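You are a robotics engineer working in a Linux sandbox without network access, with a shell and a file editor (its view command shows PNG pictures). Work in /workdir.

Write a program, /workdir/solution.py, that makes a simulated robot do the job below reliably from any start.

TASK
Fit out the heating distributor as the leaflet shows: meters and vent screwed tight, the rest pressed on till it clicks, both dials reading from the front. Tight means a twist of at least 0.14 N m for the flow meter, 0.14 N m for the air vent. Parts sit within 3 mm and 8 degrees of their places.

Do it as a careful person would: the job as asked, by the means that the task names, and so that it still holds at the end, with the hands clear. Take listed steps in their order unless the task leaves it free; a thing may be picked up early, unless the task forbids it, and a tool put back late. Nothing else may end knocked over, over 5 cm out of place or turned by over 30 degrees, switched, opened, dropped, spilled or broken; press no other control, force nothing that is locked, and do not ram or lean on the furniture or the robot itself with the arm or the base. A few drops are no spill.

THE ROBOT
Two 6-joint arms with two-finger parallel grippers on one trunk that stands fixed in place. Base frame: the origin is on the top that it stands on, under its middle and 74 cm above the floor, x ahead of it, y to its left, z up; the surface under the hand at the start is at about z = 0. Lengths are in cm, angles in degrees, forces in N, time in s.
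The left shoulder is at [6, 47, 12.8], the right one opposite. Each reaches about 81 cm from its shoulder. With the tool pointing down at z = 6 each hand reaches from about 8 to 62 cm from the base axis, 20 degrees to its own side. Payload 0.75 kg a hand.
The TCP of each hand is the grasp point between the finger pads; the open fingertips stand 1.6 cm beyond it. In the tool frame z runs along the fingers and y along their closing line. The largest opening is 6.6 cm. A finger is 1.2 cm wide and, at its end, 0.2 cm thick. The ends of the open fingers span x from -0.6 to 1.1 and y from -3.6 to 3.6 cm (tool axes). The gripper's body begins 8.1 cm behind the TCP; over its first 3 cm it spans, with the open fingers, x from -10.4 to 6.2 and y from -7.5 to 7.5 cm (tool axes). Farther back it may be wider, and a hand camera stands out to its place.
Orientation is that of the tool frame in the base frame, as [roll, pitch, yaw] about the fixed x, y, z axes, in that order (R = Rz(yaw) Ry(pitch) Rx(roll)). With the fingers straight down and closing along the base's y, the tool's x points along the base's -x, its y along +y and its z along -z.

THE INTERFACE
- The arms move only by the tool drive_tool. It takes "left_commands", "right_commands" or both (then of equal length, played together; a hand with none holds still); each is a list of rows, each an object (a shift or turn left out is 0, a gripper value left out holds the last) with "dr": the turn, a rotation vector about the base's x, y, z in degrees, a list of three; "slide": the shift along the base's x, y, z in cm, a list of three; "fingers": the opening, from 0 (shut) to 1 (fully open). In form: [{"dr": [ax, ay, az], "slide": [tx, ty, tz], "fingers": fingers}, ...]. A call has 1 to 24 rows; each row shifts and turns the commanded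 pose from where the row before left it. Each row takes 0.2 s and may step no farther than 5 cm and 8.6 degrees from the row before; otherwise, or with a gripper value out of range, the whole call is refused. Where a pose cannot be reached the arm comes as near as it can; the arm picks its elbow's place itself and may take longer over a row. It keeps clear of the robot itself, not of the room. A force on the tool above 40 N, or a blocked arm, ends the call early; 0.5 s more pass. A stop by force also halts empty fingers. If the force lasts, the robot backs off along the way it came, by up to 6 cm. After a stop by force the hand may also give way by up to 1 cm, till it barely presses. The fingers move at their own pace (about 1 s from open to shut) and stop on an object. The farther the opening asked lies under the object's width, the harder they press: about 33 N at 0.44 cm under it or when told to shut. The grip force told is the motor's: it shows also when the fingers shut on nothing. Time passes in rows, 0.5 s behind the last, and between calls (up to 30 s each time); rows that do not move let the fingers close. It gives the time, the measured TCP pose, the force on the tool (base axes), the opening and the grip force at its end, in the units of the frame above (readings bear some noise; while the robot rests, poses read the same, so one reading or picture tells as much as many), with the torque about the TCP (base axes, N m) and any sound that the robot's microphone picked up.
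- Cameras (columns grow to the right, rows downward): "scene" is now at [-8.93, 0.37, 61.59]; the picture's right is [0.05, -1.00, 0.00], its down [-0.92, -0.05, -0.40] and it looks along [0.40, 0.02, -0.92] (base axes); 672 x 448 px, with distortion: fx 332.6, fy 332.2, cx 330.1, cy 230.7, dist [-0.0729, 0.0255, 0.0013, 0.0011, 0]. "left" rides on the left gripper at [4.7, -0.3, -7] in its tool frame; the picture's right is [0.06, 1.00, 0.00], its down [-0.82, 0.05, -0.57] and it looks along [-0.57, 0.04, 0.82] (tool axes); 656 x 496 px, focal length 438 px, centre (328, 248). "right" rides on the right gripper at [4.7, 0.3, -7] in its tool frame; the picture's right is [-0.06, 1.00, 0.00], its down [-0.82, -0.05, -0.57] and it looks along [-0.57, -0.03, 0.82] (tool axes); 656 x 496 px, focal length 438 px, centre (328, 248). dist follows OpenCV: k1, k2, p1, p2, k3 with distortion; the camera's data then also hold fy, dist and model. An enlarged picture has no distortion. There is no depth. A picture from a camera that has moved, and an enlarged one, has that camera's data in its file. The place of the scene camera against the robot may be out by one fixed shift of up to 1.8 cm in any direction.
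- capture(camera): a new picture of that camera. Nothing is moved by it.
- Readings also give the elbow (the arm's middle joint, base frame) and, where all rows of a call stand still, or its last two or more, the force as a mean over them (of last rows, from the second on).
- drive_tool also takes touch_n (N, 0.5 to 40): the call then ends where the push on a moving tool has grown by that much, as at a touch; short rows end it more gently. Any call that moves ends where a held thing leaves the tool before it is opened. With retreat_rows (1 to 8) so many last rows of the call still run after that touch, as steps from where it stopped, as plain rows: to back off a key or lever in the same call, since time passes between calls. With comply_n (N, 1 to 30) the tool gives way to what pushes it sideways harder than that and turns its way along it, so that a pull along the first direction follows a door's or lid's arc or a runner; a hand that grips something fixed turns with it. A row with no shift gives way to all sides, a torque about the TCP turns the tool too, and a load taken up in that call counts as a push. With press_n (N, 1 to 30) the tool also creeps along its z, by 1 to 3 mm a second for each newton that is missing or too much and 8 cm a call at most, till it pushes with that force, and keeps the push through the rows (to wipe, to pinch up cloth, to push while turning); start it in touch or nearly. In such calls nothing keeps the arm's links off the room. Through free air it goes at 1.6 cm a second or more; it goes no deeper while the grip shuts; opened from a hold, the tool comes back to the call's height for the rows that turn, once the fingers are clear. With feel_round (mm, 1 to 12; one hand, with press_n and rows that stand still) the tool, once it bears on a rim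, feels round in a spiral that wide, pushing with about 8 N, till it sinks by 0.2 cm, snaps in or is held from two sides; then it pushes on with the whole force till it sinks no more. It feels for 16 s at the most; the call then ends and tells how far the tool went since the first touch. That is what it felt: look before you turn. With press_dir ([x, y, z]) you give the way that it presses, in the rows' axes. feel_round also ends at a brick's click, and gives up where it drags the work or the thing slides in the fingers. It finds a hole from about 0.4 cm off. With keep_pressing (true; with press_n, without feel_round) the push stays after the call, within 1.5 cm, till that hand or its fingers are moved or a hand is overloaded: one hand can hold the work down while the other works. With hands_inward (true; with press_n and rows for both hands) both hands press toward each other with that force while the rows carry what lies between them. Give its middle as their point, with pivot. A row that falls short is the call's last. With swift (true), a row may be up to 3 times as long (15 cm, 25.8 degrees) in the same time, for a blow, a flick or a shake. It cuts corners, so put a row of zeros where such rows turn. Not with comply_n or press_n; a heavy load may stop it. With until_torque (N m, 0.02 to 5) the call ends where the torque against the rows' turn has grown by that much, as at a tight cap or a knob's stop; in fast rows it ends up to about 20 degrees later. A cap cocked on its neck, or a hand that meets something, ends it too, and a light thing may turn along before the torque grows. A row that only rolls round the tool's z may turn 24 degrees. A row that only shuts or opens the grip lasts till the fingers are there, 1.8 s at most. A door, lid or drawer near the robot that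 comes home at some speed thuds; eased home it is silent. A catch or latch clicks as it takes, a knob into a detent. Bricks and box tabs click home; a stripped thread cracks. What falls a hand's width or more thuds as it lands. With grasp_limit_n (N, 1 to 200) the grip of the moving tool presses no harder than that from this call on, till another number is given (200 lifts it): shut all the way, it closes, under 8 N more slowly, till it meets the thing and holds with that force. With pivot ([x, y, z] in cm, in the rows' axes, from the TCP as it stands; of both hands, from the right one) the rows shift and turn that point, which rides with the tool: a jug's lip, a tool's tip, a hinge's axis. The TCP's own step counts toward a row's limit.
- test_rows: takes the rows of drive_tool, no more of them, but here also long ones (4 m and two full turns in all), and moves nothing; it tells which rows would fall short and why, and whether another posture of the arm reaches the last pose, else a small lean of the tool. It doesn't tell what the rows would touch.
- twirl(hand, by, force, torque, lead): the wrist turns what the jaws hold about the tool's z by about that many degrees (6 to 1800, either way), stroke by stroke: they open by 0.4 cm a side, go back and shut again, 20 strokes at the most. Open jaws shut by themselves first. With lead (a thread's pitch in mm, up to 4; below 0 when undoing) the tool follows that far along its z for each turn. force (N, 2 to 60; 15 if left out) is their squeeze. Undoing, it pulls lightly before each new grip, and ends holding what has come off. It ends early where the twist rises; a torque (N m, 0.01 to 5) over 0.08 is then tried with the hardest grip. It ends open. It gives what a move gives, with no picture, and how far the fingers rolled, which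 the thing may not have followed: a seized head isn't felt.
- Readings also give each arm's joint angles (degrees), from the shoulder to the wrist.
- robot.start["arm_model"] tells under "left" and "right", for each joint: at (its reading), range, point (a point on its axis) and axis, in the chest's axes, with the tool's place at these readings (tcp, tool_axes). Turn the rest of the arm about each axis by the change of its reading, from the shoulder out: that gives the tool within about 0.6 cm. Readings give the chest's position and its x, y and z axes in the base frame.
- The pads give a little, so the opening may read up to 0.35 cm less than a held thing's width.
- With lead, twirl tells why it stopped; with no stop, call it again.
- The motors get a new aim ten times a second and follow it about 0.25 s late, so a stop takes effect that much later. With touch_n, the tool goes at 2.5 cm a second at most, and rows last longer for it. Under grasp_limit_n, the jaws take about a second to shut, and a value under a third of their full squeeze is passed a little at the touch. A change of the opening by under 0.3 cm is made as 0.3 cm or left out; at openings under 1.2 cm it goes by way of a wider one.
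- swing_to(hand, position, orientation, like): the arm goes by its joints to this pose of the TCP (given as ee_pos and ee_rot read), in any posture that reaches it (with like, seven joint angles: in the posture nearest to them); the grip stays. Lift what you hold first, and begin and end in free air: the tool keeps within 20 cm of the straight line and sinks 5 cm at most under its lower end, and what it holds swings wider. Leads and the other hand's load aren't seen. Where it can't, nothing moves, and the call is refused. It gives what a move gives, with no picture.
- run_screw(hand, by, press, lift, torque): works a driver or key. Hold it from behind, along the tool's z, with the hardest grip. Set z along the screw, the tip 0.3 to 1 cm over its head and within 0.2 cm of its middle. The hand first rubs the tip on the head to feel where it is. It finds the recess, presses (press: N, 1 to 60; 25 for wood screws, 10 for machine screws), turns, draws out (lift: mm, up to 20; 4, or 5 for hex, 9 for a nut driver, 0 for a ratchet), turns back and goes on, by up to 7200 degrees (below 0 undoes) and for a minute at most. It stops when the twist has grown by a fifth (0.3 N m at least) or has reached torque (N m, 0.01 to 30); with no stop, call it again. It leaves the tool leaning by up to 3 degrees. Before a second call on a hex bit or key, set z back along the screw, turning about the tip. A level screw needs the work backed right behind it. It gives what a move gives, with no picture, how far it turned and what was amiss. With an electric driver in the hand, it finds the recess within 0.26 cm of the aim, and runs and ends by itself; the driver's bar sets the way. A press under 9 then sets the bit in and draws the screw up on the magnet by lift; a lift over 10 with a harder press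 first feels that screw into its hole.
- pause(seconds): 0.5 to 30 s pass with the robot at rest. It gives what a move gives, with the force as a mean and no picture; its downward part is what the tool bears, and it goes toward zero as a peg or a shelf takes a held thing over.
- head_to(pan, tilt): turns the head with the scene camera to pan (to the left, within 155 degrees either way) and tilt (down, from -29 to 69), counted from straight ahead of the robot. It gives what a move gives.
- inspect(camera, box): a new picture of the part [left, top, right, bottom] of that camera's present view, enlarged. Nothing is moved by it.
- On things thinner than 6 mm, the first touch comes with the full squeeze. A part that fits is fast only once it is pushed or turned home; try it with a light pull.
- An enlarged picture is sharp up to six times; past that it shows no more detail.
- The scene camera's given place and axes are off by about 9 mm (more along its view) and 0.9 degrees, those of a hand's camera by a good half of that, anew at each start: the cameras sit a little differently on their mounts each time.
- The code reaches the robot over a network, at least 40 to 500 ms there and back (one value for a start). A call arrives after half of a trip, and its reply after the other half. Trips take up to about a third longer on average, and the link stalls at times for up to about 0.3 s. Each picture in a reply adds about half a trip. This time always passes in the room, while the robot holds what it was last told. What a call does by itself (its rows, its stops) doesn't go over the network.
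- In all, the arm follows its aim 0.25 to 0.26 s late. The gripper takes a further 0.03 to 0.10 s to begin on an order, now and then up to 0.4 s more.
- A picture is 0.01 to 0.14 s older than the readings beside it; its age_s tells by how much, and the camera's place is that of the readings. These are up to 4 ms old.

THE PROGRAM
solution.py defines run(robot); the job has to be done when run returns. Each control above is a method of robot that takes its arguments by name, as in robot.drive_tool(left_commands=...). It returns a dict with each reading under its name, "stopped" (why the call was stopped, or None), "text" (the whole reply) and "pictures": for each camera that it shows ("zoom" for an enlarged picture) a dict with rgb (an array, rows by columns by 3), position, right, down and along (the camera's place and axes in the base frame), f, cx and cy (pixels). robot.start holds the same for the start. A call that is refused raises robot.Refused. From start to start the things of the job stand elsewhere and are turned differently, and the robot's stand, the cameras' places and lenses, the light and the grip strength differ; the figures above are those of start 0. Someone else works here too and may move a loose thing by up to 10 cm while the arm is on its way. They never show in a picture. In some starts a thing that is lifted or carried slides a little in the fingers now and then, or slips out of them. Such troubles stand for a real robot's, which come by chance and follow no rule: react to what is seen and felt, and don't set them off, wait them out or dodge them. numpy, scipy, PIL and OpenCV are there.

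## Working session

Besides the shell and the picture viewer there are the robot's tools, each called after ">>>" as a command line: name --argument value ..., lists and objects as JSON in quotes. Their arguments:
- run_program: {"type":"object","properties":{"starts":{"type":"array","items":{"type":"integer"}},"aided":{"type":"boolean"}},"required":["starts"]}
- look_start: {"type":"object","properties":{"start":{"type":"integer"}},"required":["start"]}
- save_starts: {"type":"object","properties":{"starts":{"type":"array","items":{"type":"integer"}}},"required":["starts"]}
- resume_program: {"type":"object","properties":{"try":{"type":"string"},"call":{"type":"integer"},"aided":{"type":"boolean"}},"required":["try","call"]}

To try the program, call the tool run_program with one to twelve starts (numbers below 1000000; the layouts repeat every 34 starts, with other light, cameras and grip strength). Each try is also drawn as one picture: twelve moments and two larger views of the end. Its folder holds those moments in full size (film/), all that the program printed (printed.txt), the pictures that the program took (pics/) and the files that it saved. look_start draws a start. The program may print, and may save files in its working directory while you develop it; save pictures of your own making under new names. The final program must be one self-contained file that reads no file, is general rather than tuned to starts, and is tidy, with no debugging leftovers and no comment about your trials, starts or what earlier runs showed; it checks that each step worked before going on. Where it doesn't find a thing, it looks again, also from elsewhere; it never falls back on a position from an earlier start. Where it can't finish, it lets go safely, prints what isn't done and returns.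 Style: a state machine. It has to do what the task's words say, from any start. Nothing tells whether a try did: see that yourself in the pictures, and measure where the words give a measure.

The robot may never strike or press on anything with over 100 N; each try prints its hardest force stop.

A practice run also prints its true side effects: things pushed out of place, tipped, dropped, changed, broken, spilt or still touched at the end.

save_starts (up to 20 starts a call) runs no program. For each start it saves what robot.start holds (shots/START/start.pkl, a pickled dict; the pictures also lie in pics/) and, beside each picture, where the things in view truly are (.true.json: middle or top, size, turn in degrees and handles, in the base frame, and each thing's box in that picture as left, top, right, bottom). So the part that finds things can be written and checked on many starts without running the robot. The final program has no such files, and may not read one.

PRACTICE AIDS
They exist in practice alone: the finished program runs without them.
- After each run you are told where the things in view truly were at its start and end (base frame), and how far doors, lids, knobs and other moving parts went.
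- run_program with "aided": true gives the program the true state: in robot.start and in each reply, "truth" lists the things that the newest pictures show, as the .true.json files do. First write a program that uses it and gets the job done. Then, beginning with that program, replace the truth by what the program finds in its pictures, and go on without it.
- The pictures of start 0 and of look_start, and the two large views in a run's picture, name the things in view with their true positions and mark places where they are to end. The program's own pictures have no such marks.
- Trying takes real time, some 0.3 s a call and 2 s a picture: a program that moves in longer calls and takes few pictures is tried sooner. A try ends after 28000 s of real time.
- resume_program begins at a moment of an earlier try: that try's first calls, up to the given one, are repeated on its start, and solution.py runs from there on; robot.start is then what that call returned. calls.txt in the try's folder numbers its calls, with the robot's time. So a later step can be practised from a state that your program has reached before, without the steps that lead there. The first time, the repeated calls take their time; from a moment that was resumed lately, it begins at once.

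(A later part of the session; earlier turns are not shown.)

```bash
cd /workdir && cat src/h_planning.py
```

```text
# ------------------------------------------------------------------ planning
# A grasp is the tool's pose in the part's frame. It leans from the part's axis about the line
# that the fingers close along; spun about that axis, it is the same grasp.

LEANS = np.arange(-180, 180, 5.0)
STAND_OFF = 7.0
FINGER_POINTS = np.vstack([lattice(FINGER_CORNERS, (12, 2, 4)),
                           lattice(box((1.2, 2.75), (0.4, 4.2), (-8.1, -4.1)).corners, (2, 4, 3))])
BODY_POINTS = np.vstack([lattice(block.corners, 2 + (np.ptp(block.corners, axis=0) / 2.2).astype(int))
                         for block in HAND_BLOCKS])
# How wide a gap the fingers leave round a part, how far they then keep from other things, and what that costs.
FINGER_ROOM = ((0.55, 0.4, 0), (0.45, 0.2, 0.5), (0.35, 0, 1.5), (0.2, 0, 3))
SET_DOWN_COST, REGRASP_COST, SPARE_COST, PUT_AWAY_COST = 2.0, 1.2, 2.5, 25.0
SPOT_AREAS = ((20, 0), (12, 0), (19, 8), (19, -8), (11, 9), (11, -9), (24, 22), (24, -22), (31, 35), (31, -35))

Stance = namedtuple("Stance", "cost hand tool opening")
NO_STANCE = Stance(np.inf, None, None, None)


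def finger_points(opening):
    points = FINGER_POINTS + Y * opening / 2
    return np.vstack([points, points * [1, -1, 1]])


def backed_off(tool, distance):
    return tool @ pose(-Z * distance)


@functools.cache
def grasps_of(kind, spare=()):
    """The grasps at each lean, for the usual grip or a spare one."""
    height, depth, offset, floor = *(spare or kind.grip[:2]), *kind.grip[2:]
    grasps = pose(Z * height) @ about(1, LEANS) @ POINTING_DOWN @ pose((-offset, 0, depth - FINGERTIP))
    lowest = place_all(grasps, FINGER_CORNERS[:2])[..., 2].min(1)
    grasps[:, 2, 3] += np.maximum(floor - lowest, 0) * (np.abs(LEANS) <= 65)
    return grasps


def strain(hand, tools):
    """What it costs the arm to take up these poses. Stretched out, it can't move finely or push."""
    joints = joints_for(hand, tools)
    margins = joint_margins(joints)
    cost = 2 * np.sum(ramp(margins, 14, 0) ** 2, -1) + np.abs(joints[..., 3]) / 250 + np.abs(joints[..., 5]) / 600
    cost += 4 * ramp(joints[..., 2], 74, 31) ** 2
    return np.where(margins.min(-1) > 3, cost, np.inf)


def crowding(terrain, kind, tools):
    """What the things round the hand cost at these poses, and how far it may open there."""
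    cost, opening = np.full(len(tools), np.inf), np.zeros(len(tools))
    left = np.flatnonzero(terrain.headroom(place_all(tools, finger_points(2 * kind.radius + 0.3))) > 0.05)
    body = place_all(tools[left], np.vstack([BODY_POINTS, BODY_POINTS[::3] - Z * STAND_OFF]))
    clear = terrain.headroom(body, 0.8) > 0.5
    left, snug = left[clear], 1.5 * ramp(terrain.headroom(body[clear], 1.6), 1.6, 0.4)
    for gap, margin, price in FINGER_ROOM:
        clear = terrain.headroom(place_all(tools[left], finger_points(2 * (kind.radius + gap))), margin) > 0.05
        cost[left[clear]], opening[left[clear]] = price + snug[clear], 2 * (kind.radius + gap)
        left, snug = left[~clear], snug[~clear]
    sight_line = line((4.7, 0, -7 - STAND_OFF), (0, 0, 0), 0.7)
    return cost + 1.5 * (terrain.headroom(place_all(tools, sight_line)) < 0), opening


def rated(hand, kind, frame, grasps, terrain, step=10):
    """Costs, tool poses and openings for grasps (rows) spun round a part's axis (columns)."""
    tools = frame @ about(2, np.arange(0, 360, step)) @ grasps[:, None]
    slant, cant = angle(tools[..., :3, 2], -Z), np.degrees(np.abs(np.arcsin(np.clip(tools[..., 2, 1], -1, 1))))
    cost, opening = np.where((slant < 76) & (cant < 41), (slant / 40) ** 2 + (cant / 15) ** 2, np.inf), 0 * slant
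    live = np.isfinite(cost)
    cost[live] += (strain(hand, tools[live]) + strain(hand, shifted(tools[live], 1.5 * Z))) / 2
    live = np.isfinite(cost)
    if live.any():
        extra, opening[live] = crowding(terrain, kind, tools[live])
        cost[live] += extra
    return cost, tools, opening


def longest_stroke(hand, cost, tools):
    """The indices of the longest clockwise run of spins that the arm can turn through."""
    joints, count = joints_for(hand, tools), len(tools)
    usable = np.isfinite(cost) & (cost < cost.min() + 2)
    best, run = [], []
    for index in np.arange(2 * count, 0, -1) % count:
        if not usable[index] or (run and np.abs(joints[index] - joints[run[-1]]).max() > 35):
            run = []
        if usable[index]:
            run.append(index)
            best = max(best, run[:], key=len)
    return best[:count]


def driving_costs(hand, kind, seat, terrain):
    """What it costs with each grasp to screw or press a part home."""
    costs = np.full(len(LEANS), np.inf)
    near = np.flatnonzero(np.abs(LEANS) <= 35)
    for index, cost, tools in zip(near, *rated(hand, kind, seat, grasps_of(kind)[near], terrain)[:2]):
        if kind in TURNED:
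            stroke = longest_stroke(hand, cost, tools)
            if len(stroke) > 4:
                costs[index] = cost[stroke].mean() + 25 / len(stroke) + (LEANS[index] / 10) ** 2
        else:
            costs[index] = cost.min() + (LEANS[index] / 12) ** 2
    return costs


def flat_spots(terrain, ground, reach):
    """One place in each area where the ground is flat and bare that far round."""
    ring = np.vstack([about(2, np.arange(0, 360, 10))[:, :3, 0] * radius for radius in line(0, reach, 0.5)])
    for area in SPOT_AREAS:
        points = np.pad(area + grid(*[np.arange(-4.5, 5, 1.5)] * 2).reshape(-1, 2), ((0, 0), (0, 1)))
        points[:, 2] = ground.height(points)
        around = points[:, None] + ring
        flat = (np.abs(terrain.height(around) - points[:, 2:]).max(1) < 0.1) & (points[:, 2] < BOARD_TOP + 0.1)
        if flat.any():
            clutter = np.mean(terrain.height(points[:, None] + 2 * ring * [1, 1, 0]) > BOARD_TOP + 0.1, 1)
            yield points[flat][np.argmin((length(points[:, :2] - area) + 25 * clutter)[flat])]


def resting_poses(kind, terrain, ground, lying):
    """Poses to set a part down in on its way, each with the risk that it doesn't stay so."""
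    skin, risk = kind.solid.skin(0.5), 2.0 if kind in THREADED else 0.5 if kind in DIALS else 0.0
    found = [(pose(point), risk) for point in flat_spots(terrain, ground, kind.radius + 1.2)]
    for point in flat_spots(terrain, ground, kind.solid.size + 0.8) if lying else ():
        for heading in range(0, 360, 30):
            frame = pose(point) @ about(2, heading) @ about(1, 90) @ pose(-Z * kind.grip.height)
            found.append((shifted(frame, Z * (point[2] - place(frame, skin)[:, 2].min())), 1.0))
    return found


def squared_up(grasp):
    """The same grasp, spun so that the fingers close along the part's y."""
    return about(2, 90 - bearing(grasp[:3, 1])) @ grasp


class Plan:
    """The cheapest ways to bring a part of some kind home in one seat, by way of the table if need be.

    Unless it has to `fetch` the part, that rests in the seat already. One that is put `aside` goes only to the table.
    """

    def __init__(self, world, kind, index, fetch, aside=False):
        self.world, self.kind, self.index, self.aside = world, kind, index, aside
        terrain = self.terrain()
        self.driving = {hand: driving_costs(hand, kind, self.seat, terrain) for hand in HANDS}
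        self.regrasp = REGRASP_COST + min(costs.min() for costs in self.driving.values())
        self.finishing = {hand: np.minimum(self.driving[hand] + (np.inf if kind in TURNED else 0), self.regrasp)
                          for hand in HANDS}
        self.spots, self.onward = [], {(): self.driving}
        self.spares = kind.spares if fetch else ()
        if fetch:
            self.add_spots(terrain, any(part.pose[2, 2] < 0.5 for part in world.loose(kind)))

    @property
    def seat(self):
        return self.world.seat(self.kind, self.index)

    def terrain(self, part=None):
        return self.world.terrain([part, self.world.seated(self.kind, self.index)])

    def costs_at(self, frame, terrain, spare=(), step=30):
        """What it costs each hand, at each lean, to hold a part at this pose."""
        return np.array([rated(hand, self.kind, frame, grasps_of(self.kind, spare), terrain, step)[0].min(1)
                         for hand in HANDS])

    def direct(self, terrain, spare=()):
        return self.costs_at(self.seat, terrain, spare, 20) + [self.finishing[hand] for hand in HANDS]

    def add_spots(self, terrain, lying):
        """Works out what it costs to go on from each place where a part could be set down."""
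        poses = resting_poses(self.kind, terrain, self.world.ground, lying)
        costs = np.reshape([self.costs_at(frame, terrain) for frame, _ in poses], (-1, len(HANDS), len(LEANS)))
        direct = onward = self.direct(terrain)
        for _ in range(3):
            values = np.add((costs + onward).min((1, 2)), [risk for _, risk in poses]) + SET_DOWN_COST
            by_table = (costs + values[:, None, None]).min(0, initial=np.inf)
            onward = np.minimum(direct, by_table)
        onward = by_table if self.aside else onward
        self.onward[()] = dict(zip(HANDS, np.minimum(onward, PUT_AWAY_COST)))
        self.spots = [(frame, value) for (frame, _), value in zip(poses, values) if np.isfinite(value)]

    def onward_with(self, spare):
        """What it costs each hand, at each lean, to go on with a part that it holds."""
        if spare not in self.onward:
            terrain = self.terrain()
            ways = [self.direct(terrain, spare),
                    *(self.costs_at(frame, terrain, spare) + value for frame, value in self.spots)]
            self.onward[spare] = dict(zip(HANDS, np.minimum(np.min(ways, 0), PUT_AWAY_COST) + SPARE_COST))
        return self.onward[spare]

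    def reluctance(self, arm, tools):
        """A small cost for a change of posture, and more for poses like those that have gone wrong."""
        cost = 0.3 * ramp(np.abs(joints_for(arm.hand, tools) - arm.joints).max(-1), 5, 40)
        for tool in self.world.shunned:
            near = length(tools[..., :3, 3] - tool[:3, 3]) < 2.5
            cost += near * ramp(angle(tools[..., :3, 0], tool[:3, 0]), 40, 10)
        return cost

    def blindness(self, tools):
        """A cost for poses from which the hand's camera sees little of the distributor."""
        ahead = np.sum((tools[..., :3, 3] - self.world.distributor[:3, 3]) * tools[..., :3, 0] * [1, 1, 0], -1)
        return 1.5 * ramp(ahead, -3, -11)

    def best_pick(self, part, arms):
        """The cheapest way to take hold of a part, with the cost of all that follows."""
        terrain, frame, best = self.terrain(part), self.world.grasp_frame(part), NO_STANCE
        for spare in [(), *self.spares]:
            for hand, arm in arms.items():
                cost, tools, opening = rated(hand, self.kind, frame, grasps_of(self.kind, spare), terrain)
                if cost.min() + SPARE_COST * bool(spare) < best.cost:
                    cost += self.onward_with(spare)[hand][:, None] + self.reluctance(arm, tools)
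                    index = np.unravel_index(cost.argmin(), cost.shape)
                    best = Stance(cost[index], hand, tools[index], opening[index]) if cost[index] < best.cost else best
            if best.cost < 9:
                break
        return best

    def best_drop(self, part, arm, grasp, seat_allowed=True):
        """The stance at the cheapest place for a held part, and whether that is the seat."""
        terrain, choices = self.terrain(part), []
        targets = [(self.seat, self.finishing[arm.hand][nearest_lean(grasp)], True)] if seat_allowed else []
        tips = place(grasp, finger_points(2 * self.kind.radius))
        for frame, value in self.spots:
            if terrain.headroom(place(frame, self.kind.solid.skin(0.5)), 0.8) > -0.1:
                short = np.clip(0.15 - terrain.headroom(place(frame, tips)), 0, 0.6)
                targets.append((shifted(frame, short * Z), value + 3 * short, False))
        for frame, value, is_seat in targets:
            (cost,), (tools,), (opening,) = rated(arm.hand, self.kind, frame, grasp[None], terrain)
            cost += value + self.reluctance(arm, tools) + is_seat * self.blindness(tools)
            best = cost.argmin()
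            choices.append((Stance(cost[best], arm.hand, tools[best], opening[best]), is_seat))
        return min(choices, key=lambda choice: choice[0].cost, default=(NO_STANCE, False))

    def any_drop(self, part, arm, grasp):
        """A stance to let a held part go just over bare ground, however it then comes to lie."""
        terrain, reach = self.terrain(part), self.kind.solid.size + 1
        held = place(inverse(grasp), self.kind.solid.skin(0.5))
        middle, points = held.mean(0), np.vstack([held, finger_points(arm.opening + 1)])
        spins, leans = np.arange(0, 360, 20.0), np.arange(-40, 41, 10.0)
        turns = (about(2, spins) @ about(1, leans)[:, None] @ POINTING_DOWN @ pose(-middle)).reshape(-1, 4, 4)
        tools = np.array([pose(point) @ turns for point in flat_spots(terrain, self.world.ground, reach)])
        tools[..., 2, 3] += 0.1 - terrain.headroom(place_all(tools, points))
        tilts = angle((tools @ inverse(grasp))[..., :3, 2], Z)
        cost = strain(arm.hand, tools) + np.abs(tilts[..., None] - self.kind.tilts[0]).min(-1) / 10
        cost += tools[..., 2, 3] + 20 * (terrain.headroom(place_all(tools, BODY_POINTS), 0.8) < 0.5)
        best = np.unravel_index(cost.argmin(), cost.shape)
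        return Stance(cost[best], arm.hand, tools[best], 2 * self.kind.radius + 1)

    def best_stroke(self, part):
        """The hand, the grasp, the clockwise run of spins and the opening to turn a seated part with."""
        hand = min(HANDS, key=lambda hand: self.driving[hand].min())
        grasp = grasps_of(self.kind)[self.driving[hand].argmin()]
        (cost,), (tools,), (opening,) = rated(hand, self.kind, self.seat, grasp[None], self.terrain(part))
        run = longest_stroke(hand, cost, tools)
        return hand, grasp, 10.0 * (run[0] - np.arange(len(run))), opening[run].min()


def on_top(kind, seat, tool):
    """The tool's pose, turned like this one, with its fingertips on a part that is home."""
    tip = (0.35 - 0.35 * np.clip(tool[2, 0] / 0.15, -1, 1), 0, FINGERTIP)
    return shifted(tool, place(seat, kind.tread[1] * Z) - place(tool, tip))


def nearest_lean(grasp):
    return np.abs(wrap(LEANS - np.degrees(np.arctan2(grasp[2, 0], -grasp[2, 2])))).argmin()


def way(hand, joints, goal, points, terrain):
    """A path of joint angles to a tool pose that keeps these points of the hand clear, as low as may be."""
    start, choices = tool_at(hand, joints), []
    for height, detour in itertools.product((0, 5, 8, 11, 14, 17, 20, 24, 28), (False, True)):
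        up, over = (shifted(tool, Z * max(0, height - place(tool, points)[:, 2].min())) for tool in (start, goal))
        stops = [joints_toward(hand, up), joints_toward(hand, over)]
        if detour:
            middle = (stops[0] + stops[1]) / 2
            bent = joints_for(hand, pose((*SHOULDER[hand][:2], height + 4)) @ pose(36 * X) @ POINTING_DOWN)
            stops.insert(1, np.r_[middle[0], bent[1:5], middle[5]])
        trail = np.vstack([line(a, b, 2.5) for a, b in zip(stops, stops[1:])])
        room = terrain.headroom(place_all(tool_at(hand, trail), points), 1.4).min()
        choices.append((room, [*straight(hand, start, up), *stops[1:], *straight(hand, over, goal)]))
        if room > 1.5:
            break
    return max(choices, key=lambda choice: choice[0])[1]


def looking_at(hand, point, distance, spin=0, lean=0):
    """A tool pose from which the hand's camera sees a point, leaning outward."""
    facing = pose(point) @ about(2, bearing(np.subtract(point, SHOULDER[hand])) + spin) @ about(1, -lean)
    return within_reach(hand, facing @ POINTING_DOWN @ pose((0.3 * distance - 4.7, 0, 7 - 0.95 * distance)))
```

```bash
cd /workdir && cat src/b_models.py src/f_finding.py
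```

```text
# -------------------------------------------------------------------- models

FULL_OPENING, FINGERTIP = 6.6, 1.55
FINGER_CORNERS = np.array([(-0.1, 0, 1.55), (0.8, 0, 1.55), (-0.1, 0.15, 1.55), (0.8, 0.15, 1.55),
                           (-2.2, 0.45, -4.7), (1.9, 0.45, -4.7), (-2.2, 0.9, -4.7), (1.9, 3.6, -4.7)])
KNUCKLE_CORNERS = np.array([(2.15, 0.4, -4.1), (2.15, 3.5, -4.1), (2.75, 0.45, -4.6), (2.75, 4.0, -4.6),
                            (2.75, 0.45, -8.1), (2.75, 4.2, -8.1), (1.2, 0.45, -8.1), (1.2, 4.2, -8.1),
                            (1.2, 0.4, -4.1), (1.2, 3.5, -4.1)])
FINGER_BLOCKS = {side: [Block(corners * [1, side, 1]) for corners in (FINGER_CORNERS, KNUCKLE_CORNERS)]
                 for side in (1, -1)}
OPEN_FINGER_EDGES = Wire([(np.multiply(a, [1, side, 1]), np.multiply(b, [1, side, 1]))
                          for side in (1, -1) for a, b in [((0.77, 3.263, 1.538), (-0.07, 3.263, 1.538)),
                                                           ((-0.128, 3.27, 1.447), (-1.51, 3.596, -3.0)),
                                                           ((0.972, 3.237, 1.428), (1.896, 5.059, -3.0))]], 0.06)


HAND_BLOCKS = [box((-3.2, 3.2), (-7.5, 7.5), (-12, -8.1)),      # the rails that the fingers run on
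               box((-10.4, 0), (-3.2, 3.2), (-14, -8.1)),       # a bracket
               box((2.8, 7.0), (-2.8, 2.8), (-11, -5.8)),       # the camera
               box((-3.5, 3.5), (-3.5, 3.5), (-23, -12))]       # the wrist

# The robot's stands: the post of the head and the two arms' bases.
POST = box((-14, 2.5), (-2.5, 2.5), (0, 70))
STANDS = [box((-20, 5.5), (-5.5, 5.5), (0, 3))]
for _y in (47, -47):
    STANDS += [Block([(x, _y + y, z) for x, y in ((16.2, 6), (10, 12), (-20, 12), (16.2, -6), (10, -12), (-20, -12))
                      for z in (0, 2.5)]), box((-20, 13), (_y - 7.5, _y + 7.5), (0, 16))]


def finger_bodies(tool, opening):
    return [Body(block, tool @ pose(Y * side * opening / 2)) for side in (1, -1) for block in FINGER_BLOCKS[side]]


# The distributor's frame: x along the bars away from the dials, y toward the red bar, z from the table.
BAR_Y, BAR_Z, PORT_TOP, VALVE_SHOULDER, SOCKET_TOP = 3.6, 5.8, 9.08, 8.08, 9.8
CIRCUIT_X, VENT_X, SOCKET_X = (-7.1, -1.6, 3.9, 9.4), 14.8, -12.8


def painted(paint, *corners):
    return [(radius, height, paint) for radius, height in corners]


def drum(paint, radius, low, high):
    return painted(paint, (0, low), (radius, low), (radius, high), (0, high))


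def distributor_solid():
    pieces, rough = [], []
    for y, colour in ((BAR_Y, "red"), (-BAR_Y, "blue")):
        bar = (0, y, BAR_Z)
        pieces.append((bar, X, [(1.7, -14.48, "brass"), (1.7, -11.48, colour), (1.7, -10.8, "brass"),
                                (1.7, 16.33, "brass"), (0, 16.33, "brass")]))
        pieces += [(bar, X, drum("grey", 1.87, x - 0.68, x + 0.68)) for x in (-9.79, 12.1)]
        pieces.append(((SOCKET_X, y, 0), Z, painted(colour, (1.1, BAR_Z), (1.1, SOCKET_TOP), (0.58, SOCKET_TOP),
                                                    (0.43, SOCKET_TOP - 0.12), (0, SOCKET_TOP - 0.12))))
        rough.append((bar, X, drum("grey", 2.1, -16.4, -14.55)))
    port = painted("brass", (1.59, BAR_Z), (1.59, PORT_TOP), (0.84, PORT_TOP), (0.69, PORT_TOP - 0.15),
                   (0, PORT_TOP - 0.15))
    valve = painted("brass", (1.48, BAR_Z), (1.48, VALVE_SHOULDER), (1.0, VALVE_SHOULDER), (1.0, 9.12),
                    (0.85, 9.28), (0, 9.28))
    pieces += [((x, BAR_Y, 0), Z, port) for x in (*CIRCUIT_X, VENT_X)]
    pieces += [((x, -BAR_Y, 0), Z, valve) for x in CIRCUIT_X]
    return Lathe(pieces, rough, spacing=0.25)


DISTRIBUTOR = distributor_solid()
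DISTRIBUTOR_FEET = [box((-11, 13.3), (-5, 5), (0, 4.5)),
                    *(box((x - 1.1, x + 1.1), (-7.3, 7.3), (0, 1.5)) for x in (-9.79, 12.1))]
DISTRIBUTOR_MARKS = ([((x, y, BAR_Z + 0.8), "brass", 1) for x in np.arange(-8, 16.5, 2) for y in (BAR_Y, -BAR_Y)]
                     + [((SOCKET_X, BAR_Y, 9), "red", 5), ((SOCKET_X, -BAR_Y, 9), "blue", 5)])

# The bench is the board with its rails and racks. Its frame lies on the table under the
# board's middle, with x toward the leaflet.
BOARD_TOP, BOARD_HALF = 1.2, np.array([14.8, 43.05])
RACK_X, RAIL_Y, RAIL_TOP = 9.47, 42.68, 1.9
BENCH = framework([box((-14.8, 14.8), (-43.05, 43.05), (0, BOARD_TOP)),
                   box((-14.8, 14.8), (42.3, 43.05), (BOARD_TOP, RAIL_TOP)),
                   box((-14.8, 14.8), (-43.05, -42.3), (BOARD_TOP, RAIL_TOP)),
                   box((7.78, 11.16), (19.73, 40.55), (BOARD_TOP, 2.65)),
                   box((7.78, 11.16), (-39.53, -21.0), (BOARD_TOP, 3.48))], 0.5)
BENCH_MARKS = [((x, y, RAIL_TOP), "orange", 1) for x in np.linspace(-14.4, 14.4, 17) for y in (RAIL_Y, -RAIL_Y)]
TABLE_LOW, TABLE_HIGH = np.array([-42, -60]), np.array([40, 60])

# The leaflet leans back on a wedge behind the board. Its frame lies where its face would meet the table.
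SLOPE, LEAFLET_HALF = np.tan(np.radians(30)), 21.05
LEAFLET = Block([(x, side * LEAFLET_HALF, z) for x, z in ((0.3, 0), (0.3, 0.5), (26.2 * SLOPE, 26.2), (17, 26.2), (17, 0))
                 for side in (1, -1)])
LEAFLET_STEPS = [box((z * SLOPE + 0.1, 17), (-LEAFLET_HALF, LEAFLET_HALF), (0, z + 0.4)) for z in np.arange(0, 26, 0.4)]
LEAFLET_CORNERS = [(z * SLOPE, side * LEAFLET_HALF, z) for side, z in ((1, 16), (1, 0.5), (-1, 0.5), (-1, 16))]
LEAFLET_EDGES = Wire(zip(LEAFLET_CORNERS, LEAFLET_CORNERS[1:]), 0.4)
LEAFLET_MARKS = [mark for white, inset in ((1, 0.5), (-1, -0.5)) for mark in
                 [((0.3 + inset, y, 0.5), "white", white) for y in range(-20, 21, 4)]
                 + [((z * SLOPE, side * (LEAFLET_HALF - inset), z), "white", 2 * white)
                    for z in (3, 8) for side in (1, -1)]]


Grip = namedtuple("Grip", "height depth offset floor")
# The pads take a part's axis at `height`, their tips reaching `depth` past that point,
# which lies at `offset` along the tool's x. No fingertip comes lower on the part than `floor`.


@dataclass(eq=False)
class Kind:
    """A kind of part. Its frame has z along its axis and the origin at its lower end when fitted."""
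    name: str
    profile: list
    grip: Grip
    seats: list             # its origin when home, in the distributor's frame
    entry: float            # how far over home it must be to clear its seat,
    mouth: float            # to begin its close fit,
    perch: float            # and at most, when it rests in its seat before it is driven home
    paint: str              # the paint that gives it away, and the least area of it that shows
    area: float
    tilts: tuple            # how it may come to rest, the usual ways first
    holes: tuple = ()       # its origin when it stands in a rack, in the bench's frame
    tread: tuple = ()       # the radius and the height at which fingertips can press on it
    spares: tuple = ()      # heights and depths of poorer grips, for where the usual one has no room

    def __post_init__(self):
        self.solid = Lathe([((0, 0, 0), Z, self.profile)], spacing=0.12)
        self.radius, self.height = np.array([corner[:2] for corner in self.profile]).max(0)


def dial_kind(colour, y):
    profile = (painted("grey", (0, 0), (0.4, 0)) + painted(colour, (0.4, 2.0), (2.0, 2.0), (2.0, 3.25))
               + painted("white", (1.72, 3.38), (0, 3.38)))
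    return Kind(colour + " dial", profile, Grip(2.6, 0.6, 0.15, 1.0), [(SOCKET_X, y, SOCKET_TOP - 2.0)],
                entry=2.0, mouth=2.0, perch=0.9, paint=colour, area=0.8,
                tilts=((0, 51, 180), (15, 32, 70, 90, 110, 160)), holes=[(RACK_X, y, 1.48) for y in (-30.3, -23.4)],
                spares=((2.6, 0.35),))


HOOP_TILTS = (0,), (15, 30, 45, 60, 88)
STEM = painted("brass", (0, 0), (0.46, 0), (0.61, 0.15))
METER = Kind("flow meter",
             STEM + painted("black", (0.61, 1.22), (1.17, 1.22), (1.17, 3.27), (1.02, 3.43))
             + painted("clear", (0.69, 3.43), (0.69, 6.6), (0.5, 6.8), (0, 6.8)),
             Grip(2.45, 0.6, 0.15, 1.5), [(x, BAR_Y, PORT_TOP - 1.22) for x in CIRCUIT_X],
             entry=1.22, mouth=1.22, perch=0.75, paint="black", area=1.5,
             tilts=((0, 92), (75, 108)), holes=[(RACK_X, 21.73 + 5.6 * k, 1.42) for k in range(4)],
             spares=((2.45, 0.35), (1.7, 0.4), (4.5, 0.4), (6.0, 0.4)))
VENT = Kind("air vent",
            STEM + painted("brass", (0.61, 1.22), (1.38, 1.22), (1.38, 5.0), (1.18, 5.2))
            + painted("black", (0.5, 5.2), (0.5, 5.9), (0, 5.9)),
            Grip(3.3, 0.8, 0.15, 1.5), [(VENT_X, BAR_Y, PORT_TOP - 1.22)],
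            entry=1.22, mouth=1.22, perch=0.75, paint="brass", area=2.0,
            tilts=((0, 90), (75, 105)), holes=[(RACK_X, -37.17, 2.24)], spares=((3.3, 0.4), (1.9, 0.4), (4.4, 0.4)))
COLLAR = Kind("lock collar",
              painted("red", (1.25, 0), (1.7, 0), (1.7, 1.23), (1.35, 1.27), (1.25, 1.16), (1.25, 0)),
              Grip(0.7, 0.38, 0.25, 0.32), [(x, BAR_Y, PORT_TOP) for x in CIRCUIT_X],
              entry=5.7, mouth=2.15, perch=0.6, paint="red", area=0.9, tilts=HOOP_TILTS, tread=(1.45, 1.27))
RING = Kind("adaptor ring",
            painted("grey", (1.04, 0), (1.61, 0), (1.61, 0.88), (1.49, 1.01), (1.16, 1.01), (1.04, 0.88), (1.04, 0)),
            Grip(0.6, 0.34, 0.25, 0.26), [(x, -BAR_Y, VALVE_SHOULDER) for x in CIRCUIT_X],
            entry=1.75, mouth=1.2, perch=0.5, paint="grey", area=0.9, tilts=HOOP_TILTS, tread=(1.22, 1.01))
ACTUATOR = Kind("actuator head",
                painted("shaded", (0, 1.5), (1.65, 1.5), (1.65, 0)) + painted("white", (2.0, 0))
                + painted("shaded", (2.0, 4.5), (1.7, 4.8)) + painted("blue", (0.9, 4.8), (0.9, 5.03), (0, 5.03)),
                Grip(2.6, 0.9, 0.2, 1.0), [(x, -BAR_Y, VALVE_SHOULDER + 0.16) for x in CIRCUIT_X],
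                entry=1.6, mouth=0.88, perch=0.45, paint="white", area=3.5, tilts=((0, 90, 180), (18, 72, 108, 162)),
                tread=(1.25, 4.8), spares=((2.6, 0.45), (1.0, 0.45), (4.0, 0.45)))
RED_DIAL, BLUE_DIAL = dial_kind("red", BAR_Y), dial_kind("blue", -BAR_Y)
DIALS, THREADED, HOOPS = (RED_DIAL, BLUE_DIAL), (METER, VENT), (COLLAR, RING)
TURNED = THREADED + DIALS
RESTS_ON = {COLLAR: METER, ACTUATOR: RING}
NEEDLE = 150       # the bearing, on an upright dial, of the number that its needle points to
KINDS = (METER, VENT, COLLAR, RING, ACTUATOR, RED_DIAL, BLUE_DIAL)      # in the leaflet's order


# ------------------------------------------------------------------- terrain

class Terrain:
    """A map of how high things stand."""

    CELL, CORNER, SHAPE = 0.2, np.array([-24, -72]), np.array([520, 720])

    def __init__(self, bodies):
        self.heights = np.zeros(self.SHAPE, np.float32)
        blocks = [place(frame, solid.corners) for solid, frame in bodies if isinstance(solid, Block)]
        for corners in sorted(blocks, key=lambda corners: corners[:, 2].max()):
            outline = cv2.convexHull(((corners[:, :2] - self.CORNER) / self.CELL - 0.5).astype(np.float32))
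            cv2.fillConvexPoly(self.heights, np.round(outline[..., ::-1] * 16).astype(np.int32),
                               corners[:, 2].max(), shift=4)
        for solid, frame in bodies:
            if isinstance(solid, Lathe):
                points = place(frame, solid.skin(0.14))
                np.maximum.at(self.heights.ravel(), self.cells(points), points[:, 2].astype(np.float32))
        self.layers = {0: self.heights}

    def cells(self, points):
        i, j = (np.clip(((points[..., k] - self.CORNER[k]) / self.CELL).astype(int), 0, self.SHAPE[k] - 1)
                for k in (0, 1))
        return i * self.SHAPE[1] + j

    def height(self, points, margin=0.0):
        """The greatest height within a margin round each point; with a margin below 0, the least."""
        steps = round(margin / self.CELL)
        if steps not in self.layers:
            disc = cv2.getStructuringElement(cv2.MORPH_ELLIPSE, (2 * abs(steps) + 1,) * 2)
            self.layers[steps] = (cv2.dilate if steps > 0 else cv2.erode)(self.heights, disc)
        return self.layers[steps].ravel()[self.cells(points)]

    def headroom(self, points, margin=0.0):
        return (points[..., 2] - self.height(points, margin)).min(-1)


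# ------------------------------------------------------------- finding things

BOARD_COLOUR, TABLE_COLOUR = np.array([150, 128, 102]), np.array([190, 154, 106])
PLAN_CELL, STAMP_CELL, EDGE_WEIGHT = 0.4, 0.25, 4.5
PLAN = grid(np.arange(-8, 72, PLAN_CELL), np.arange(-66, 66, PLAN_CELL))

Sighting = namedtuple("Sighting", "kind pose support agreement share evidence")


def plan_at(height):
    return np.dstack([PLAN, np.full(PLAN.shape[:2], height)])


def paints_of(colours):
    """How much each colour looks like each paint, from 0 to 1."""
    r, g, b = np.moveaxis(np.log(np.maximum(colours, 0) + 12), -1, 0)
    warmth = g - b
    redness = r - g - 0.04 - 0.5 * warmth
    red = ramp(redness, 0.15, 0.35) * ramp(warmth, 0.6, 0.45)
    blue = ramp(warmth, -0.12, -0.25)
    plain = ramp(warmth, 0.18, 0.08) * (1 - blue) * (1 - red)
    black = ramp(g, 4.5, 4.2) * ramp(warmth, 0.35, 0.2) * (1 - blue) * (1 - red)
    return {"red": red, "blue": blue, "black": black,
            "orange": ramp(redness, 0.06, 0.14) * ramp(warmth, 0.35, 0.5),
            "brass": ramp(warmth, 0.42, 0.55) * ramp(redness, 0.15, 0.08),
            "white": plain * ramp(g, 4.0, 4.7),
            "grey": plain * ramp(g, 3.5, 3.9) * ramp(g, 5.8, 5.4),
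            "shaded": 0.3 + 0.7 * np.maximum(plain, black) - 2 * ramp(warmth, -0.2, -0.35),
            "clear": 0.3 + 0.7 * np.maximum(np.maximum(plain, black), red)}


def balance(view, bench, others):
    """Takes out the picture's brightness and colour cast, going by the board and the table."""
    points = view.at_height(grid(*(np.linspace(4, n - 5, 45) for n in view.size)), BOARD_TOP)
    local = place(inverse(bench), points)[..., :2]
    seen = view.bare(points, others) & np.all((local > TABLE_LOW) & (local < TABLE_HIGH), -1)
    board = np.all(np.abs(local) < BOARD_HALF, -1)
    if np.sum(seen & board) > 150:
        seen &= board
    if seen.sum() > 20:
        ratios = view.sample(points) / np.where(board[..., None], BOARD_COLOUR, TABLE_COLOUR)
        ratios = np.log(ratios[seen] + 0.01)
        view.gain *= np.exp(np.median(ratios - ratios[:, 1:2], 0) + np.percentile(ratios[:, 1], 60))


def find_site(view, marks, yaws):
    """Where on the table a pattern of painted marks fits best, and how well."""
    maps = {(point[2], paint): None for point, paint, _ in marks}
    for height, paint in maps:
        shown = paints_of(view.sample(plan_at(height)))[paint]
        maps[height, paint] = np.pad(cv2.GaussianBlur(shown, (0, 0), 0.8), 120)
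    best, (rows, columns) = (0, None), PLAN.shape[:2]
    for yaw in yaws:
        score = np.zeros((rows, columns), np.float32)
        for point, paint, weight in marks:
            i, j = np.round(place(about(2, yaw), point)[:2] / PLAN_CELL).astype(int) + 120
            score += weight * maps[point[2], paint][i:i + rows, j:j + columns]
        if score.max() > best[0]:
            best = score.max(), pose((*PLAN.reshape(-1, 2)[score.argmax()], 0)) @ about(2, yaw)
    return best[1], best[0] / sum(max(weight, 0) for _, _, weight in marks)


def paints_seen(kind, eye, points):
    """The paint and the distance of a part on each line of sight, in the part's own frame; no paint beside it."""
    met = kind.solid.meet(eye, unit(points.reshape(-1, 3) - eye)).reshape(*points.shape[:-1], -1)
    return np.where(np.isfinite(met.min(-1)), kind.solid.paints[met.argmin(-1)], ""), met.min(-1)


@functools.cache
def stamp_of(kind, slant):
    """A part's paints, a rim round them and the grain of its edges, with its axis at this slant from the line of sight."""
    count = 2 * int((kind.solid.size + 0.5) / STAMP_CELL)
    steps = np.arange(-count, count + 1) * STAMP_CELL / 2
    to_part = pose(kind.solid.middle) @ about(1, -slant)
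    eye = place(to_part, -40 * Z)
    seen, _ = paints_seen(kind, eye, place(to_part, np.pad(grid(steps, steps), ((0, 0), (0, 0), (0, 1)))))
    rim = cv2.dilate((seen != "").astype(np.uint8), np.ones((7, 7))) > (seen != "")
    points, tangents = kind.solid.edges(eye)
    bare = kind.solid.depth(eye, unit(points - eye)) > length(points - eye) - 0.25
    points, runs = place(inverse(to_part), points[bare]), tangents[bare] @ to_part[:3, :2]
    cells = np.round(points[:, :2] / (1 + points[:, 2:] / 40) / (STAMP_CELL / 2)).astype(int) + count
    edges = np.zeros(seen.shape, complex)
    np.add.at(edges, tuple(cells.T), -EDGE_WEIGHT * (runs @ [1, 1j]) ** 2 / (length(runs) + 0.05))
    layers = np.dstack([*(seen == paint for paint in np.unique(kind.solid.paints)), rim, edges.real, edges.imag])
    return cv2.GaussianBlur(layers.astype(np.float32), (0, 0), 1.0)


@functools.cache
def resting_axes(kind):
    """Directions that a resting part's axis may have, and how likely each is."""
    found = [(about(2, heading) @ about(1, tilt), weight) for tilts, weight in zip(kind.tilts, (1, 0.9))
             for tilt in tilts
             for heading in np.linspace(0, 360, max(1, round(30 * np.sin(np.radians(tilt)))), endpoint=False)]
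    return np.array([frame[:3, 2] for frame, _ in found]), np.array([weight for _, weight in found])


def blobs(view, kinds, bench, others):
    """Places where a kind's telling paint shows, with the kind."""
    if not kinds:
        return
    points = plan_at(2.5)
    local = place(inverse(bench), points)[..., :2]
    wanted = np.all((local > TABLE_LOW + [0, 2]) & (local < TABLE_HIGH - [4, 2]), -1)
    wanted &= length(points - view.eye) < min(view.focal / 8.5, view.eye[2] / 0.45)
    wanted[wanted] = view.bare(points[wanted], others)
    shown = paints_of(view.sample(points))
    wanted = cv2.erode(wanted.astype(np.float32), np.ones((3, 3)))
    for kind in kinds:
        paint, width = shown[kind.paint] * wanted, 0.75 * kind.radius / PLAN_CELL
        near, far = (cv2.GaussianBlur(paint, (0, 0), sigma) for sigma in (width, 2.5 * width))
        area = (near - far) * 12 * (width * PLAN_CELL) ** 2
        peaks = (area > kind.area) & (area == cv2.dilate(area, np.ones((7, 7))))
        found = list(points[peaks][np.argsort(-area[peaks])][:16])
        for hole in kind.holes:
            point = view.at_height(view.pixels(place(bench, hole + kind.solid.middle)), 2.5)
            if wanted.ravel()[length(points - point).argmin()] and all(length(point - other) > 1.5 for other in found):
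                found.append(point)
        yield from ((kind, point) for point in found)


def likely_poses(view, kind, point, others):
    """Poses of a part near a point whose paints and edges match the picture's; their depth is still open."""
    count = int((kind.solid.size + 0.5) / STAMP_CELL)
    points, axes = view.across(point, count * STAMP_CELL + 2, STAMP_CELL)
    colours = view.sample(view.across(point, count * STAMP_CELL + 2, STAMP_CELL / 2)[0])
    shown = paints_of(colours)
    paints = np.dstack([*(2 * shown[paint] - 1 for paint in np.unique(kind.solid.paints)), -0.6 * shown[kind.paint]])
    in_sight = view.shows(points.reshape(-1, 3), others).reshape(*points.shape[:2], 1)
    layers = np.dstack([cv2.pyrDown(paints) * view.bare(points, others)[..., None],
                        cv2.pyrDown(grain_of(np.log(colours + 25)) * np.float32([-1, 1])) * in_sight])
    directions, weights = resting_axes(kind)
    size, stamps = 2 * count + 1, []
    for direction in directions @ axes:
        matrix = cv2.getRotationMatrix2D((2.0 * count,) * 2, float(bearing(direction)), 0.5) - [0, 0, count]
        stamps.append(cv2.warpAffine(stamp_of(kind, 6 * round(angle(direction, Z) / 6)), matrix, (size, size)))
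        stamps[-1][..., -2:] = stamps[-1][..., -2:] @ about(2, -2 * bearing(direction))[:2, :2]
    windows = np.lib.stride_tricks.sliding_window_view(layers, stamps[0].shape)
    scores = windows.reshape(-1, stamps[0].size) @ np.reshape(stamps, (len(stamps), -1)).T * STAMP_CELL ** 2
    middles = points[count:-count, count:-count].reshape(-1, 3)[scores.argmax(0)]
    scores, found = scores.max(0) * weights, []
    least = max(kind.area, 0.7 * scores.max())
    count, apart = (6, 13) if kind.height < 2 else (3, 25)
    while len(found) < count:
        best = np.argmax(scores if found else scores * (weights == 1))
        if scores[best] > least:
            found.append(along_axis(middles[best], directions[best]) @ pose(-kind.solid.middle))
            scores[angle(directions, directions[best]) < (apart if len(found) > 1 else 10)] = 0
        elif scores.max() > least:
            weights = np.ones_like(weights)
        else:
            break
    return found


def at_rest(view, kind, frame, bench, ground):
    """A pose slid along the line of sight to where the part lies on the ground or stands in a rack's hole."""
    ray = unit(place(frame, kind.solid.middle) - view.eye)
    down, steps, drops = ray / -ray[2], np.arange(-4, 4, 0.25), []
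    for margin in (-0.2, -0.8):
        room = ground.headroom(place(frame, kind.solid.skin(0.5)) + steps[:, None, None] * down, margin)
        landings = (steps + np.minimum(room, 0.25))[:-1][(room[:-1] >= 0) & (room[1:] < 0)]
        drops += [drop for drop in landings if all(abs(drop - other) > 0.4 for other in drops)]
    for hole in kind.holes:
        if angle(frame[:3, 2], Z) < 15 and length(np.cross(place(bench, hole + kind.solid.middle) - view.eye, ray)) < 0.8:
            drops.append(frame[2, 3] - hole[2])
    return [shifted(frame, drop * down) for drop in drops]


def judged(view, kind, fit, others, in_front=False):
    """A fit with how much of the part shows and how well the paints agree.

    Unless it is known to be `in_front` of them, it gets no credit for pixels that other bodies may fill.
    """
    points, _ = view.across(place(fit.pose, kind.solid.middle), kind.solid.size, 0.2)
    to_part = inverse(fit.pose)
    paints, depths = paints_seen(kind, place(to_part, view.eye), place(to_part, points))
    seen = paints != ""
    whole = seen.sum()
    points[seen] = view.eye + unit(points[seen] - view.eye) * depths[seen, None]
    seen[seen] = view.shows(points[seen], others)
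    if not in_front:
        seen[seen] = view.bare(points[seen], [body for body in others if body.solid is not LEAFLET])
    shown = paints_of(view.sample(points))
    agreed = sum(shown[paint][seen & (paints == paint)].sum() for paint in np.unique(kind.solid.paints))
    agreement = agreed / max(seen.sum(), 1)
    evidence = seen.sum() * 0.04 * max(2 * agreement - 1, 0.1) * fit.support
    return Sighting(kind, fit.pose, fit.support, agreement, seen.sum() / max(whole, 1), evidence)


def oddness(kind, frame):
    """How many degrees a part's tilt is from the usual ones."""
    return np.abs(np.subtract(kind.tilts[0], angle(frame[:3, 2], Z))).min()


def quality(sighting):
    odd = np.interp(oddness(sighting.kind, sighting.pose), (4, 12, 90), (0, 0.04, 0.15))
    return sighting.support + sighting.agreement - 0.5 * (1 - sighting.share) - odd


def believable(sighting):
    return sighting.share > 0.3 and sighting.support > 0.52 and quality(sighting) > 1.25


def recognisable(sighting):
    """Whether a part is there that was expected to be. Clear edges make up for paints in shadow or glare."""
    return sighting.share > 0.25 and sighting.support > 0.48 and 2 * sighting.support + sighting.agreement > 1.7


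def merit(sighting):
    return sighting.evidence * max(quality(sighting) - 0.8, 0.05)


def sight(view, kind, point, bench, ground, others):
    """The best explanation of a blob as a part of this kind."""
    found, coarse = [], max(2.0, 0.22 * view.scale(point))
    for guess in likely_poses(view, kind, point, others):
        prior = certainty([0.5, 0.5, 0.2, *[3 if angle(guess[:3, 2], Z) < 1 else 7] * 3])
        for frame in at_rest(view, kind, guess, bench, ground):
            frame = view.refine(kind.solid, frame, prior, others, widths=coarse * np.array([1, 0.7, 0.45])).pose
            frame = min(at_rest(view, kind, frame, bench, ground), key=lambda rest: abs(rest[2, 3] - frame[2, 3]),
                        default=frame)
            fit = view.refine(kind.solid, frame, prior, others, widths=(0.35 * coarse + 0.7, 1, 1))
            edge_on = abs(angle(fit.pose[:3, 2], point - view.eye) - 90) < min(25, oddness(kind, fit.pose) / 3)
            level = np.ptp(ground.height(place(fit.pose, kind.solid.skin(0.5)), 0.4)) < 0.1
            if level and oddness(kind, fit.pose) > 12:
                fit = fit._replace(support=0.85 * fit.support)
            if not (kind is RING and edge_on):
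                found.append(judged(view, kind, fit, others))
    return max(filter(believable, found), key=merit, default=None)


def find_parts(view, kinds, bench, ground, others):
    """Parts in a view, the plainest first, each accounting for pixels that none before it has."""
    taken, others = [], list(others)
    for group in ((METER, VENT, COLLAR, ACTUATOR, RED_DIAL, BLUE_DIAL), (RING, COLLAR, ACTUATOR)):
        found = [sight(view, kind, point, bench, ground, others)
                 for kind, point in blobs(view, [kind for kind in group if kind in kinds], bench, others)]
        for sighting in sorted(filter(None, found), key=merit, reverse=True):
            if believable(judged(view, sighting.kind, sighting, others)):
                taken.append(sighting)
                others.append(Body(sighting.kind.solid, sighting.pose))
    return taken


def faced(view, kind, frame, others=()):
    """A dial's pose turned so that y points to the top of its print, or None if that can't be read."""
    bearings, radii = np.arange(0, 360, 2.0), np.arange(0.15, 1.3, 0.05)
    points = place(frame, radii[:, None, None] * about(2, bearings)[:, :3, 0] + Z * kind.height)
    if angle(frame[:3, 2], view.eye - points[0, 0]) > 68 or view.bare(points, others).mean() < 0.93:
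        return None
    ink = -np.log(view.sample(points) + 12)
    ink -= np.percentile(ink, 30, axis=1, keepdims=True)
    stroke = np.sum(ink[radii < 0.72].mean(2) * radii[radii < 0.72, None], 0)
    needle = bearings[stroke.argmax()]
    if stroke[np.abs(wrap(bearings - needle)) > 40].max() > 0.75 * stroke.max():
        return None
    numbers = ink[radii > 0.8].mean((0, 2)) * (np.abs(wrap(bearings - needle)) > 30)
    phase = np.degrees(np.angle(np.sum(numbers * np.exp(6j * np.radians(bearings - needle))))) / 6
    return frame @ about(2, needle + phase - NEEDLE) if abs(phase) < 15 else None
```

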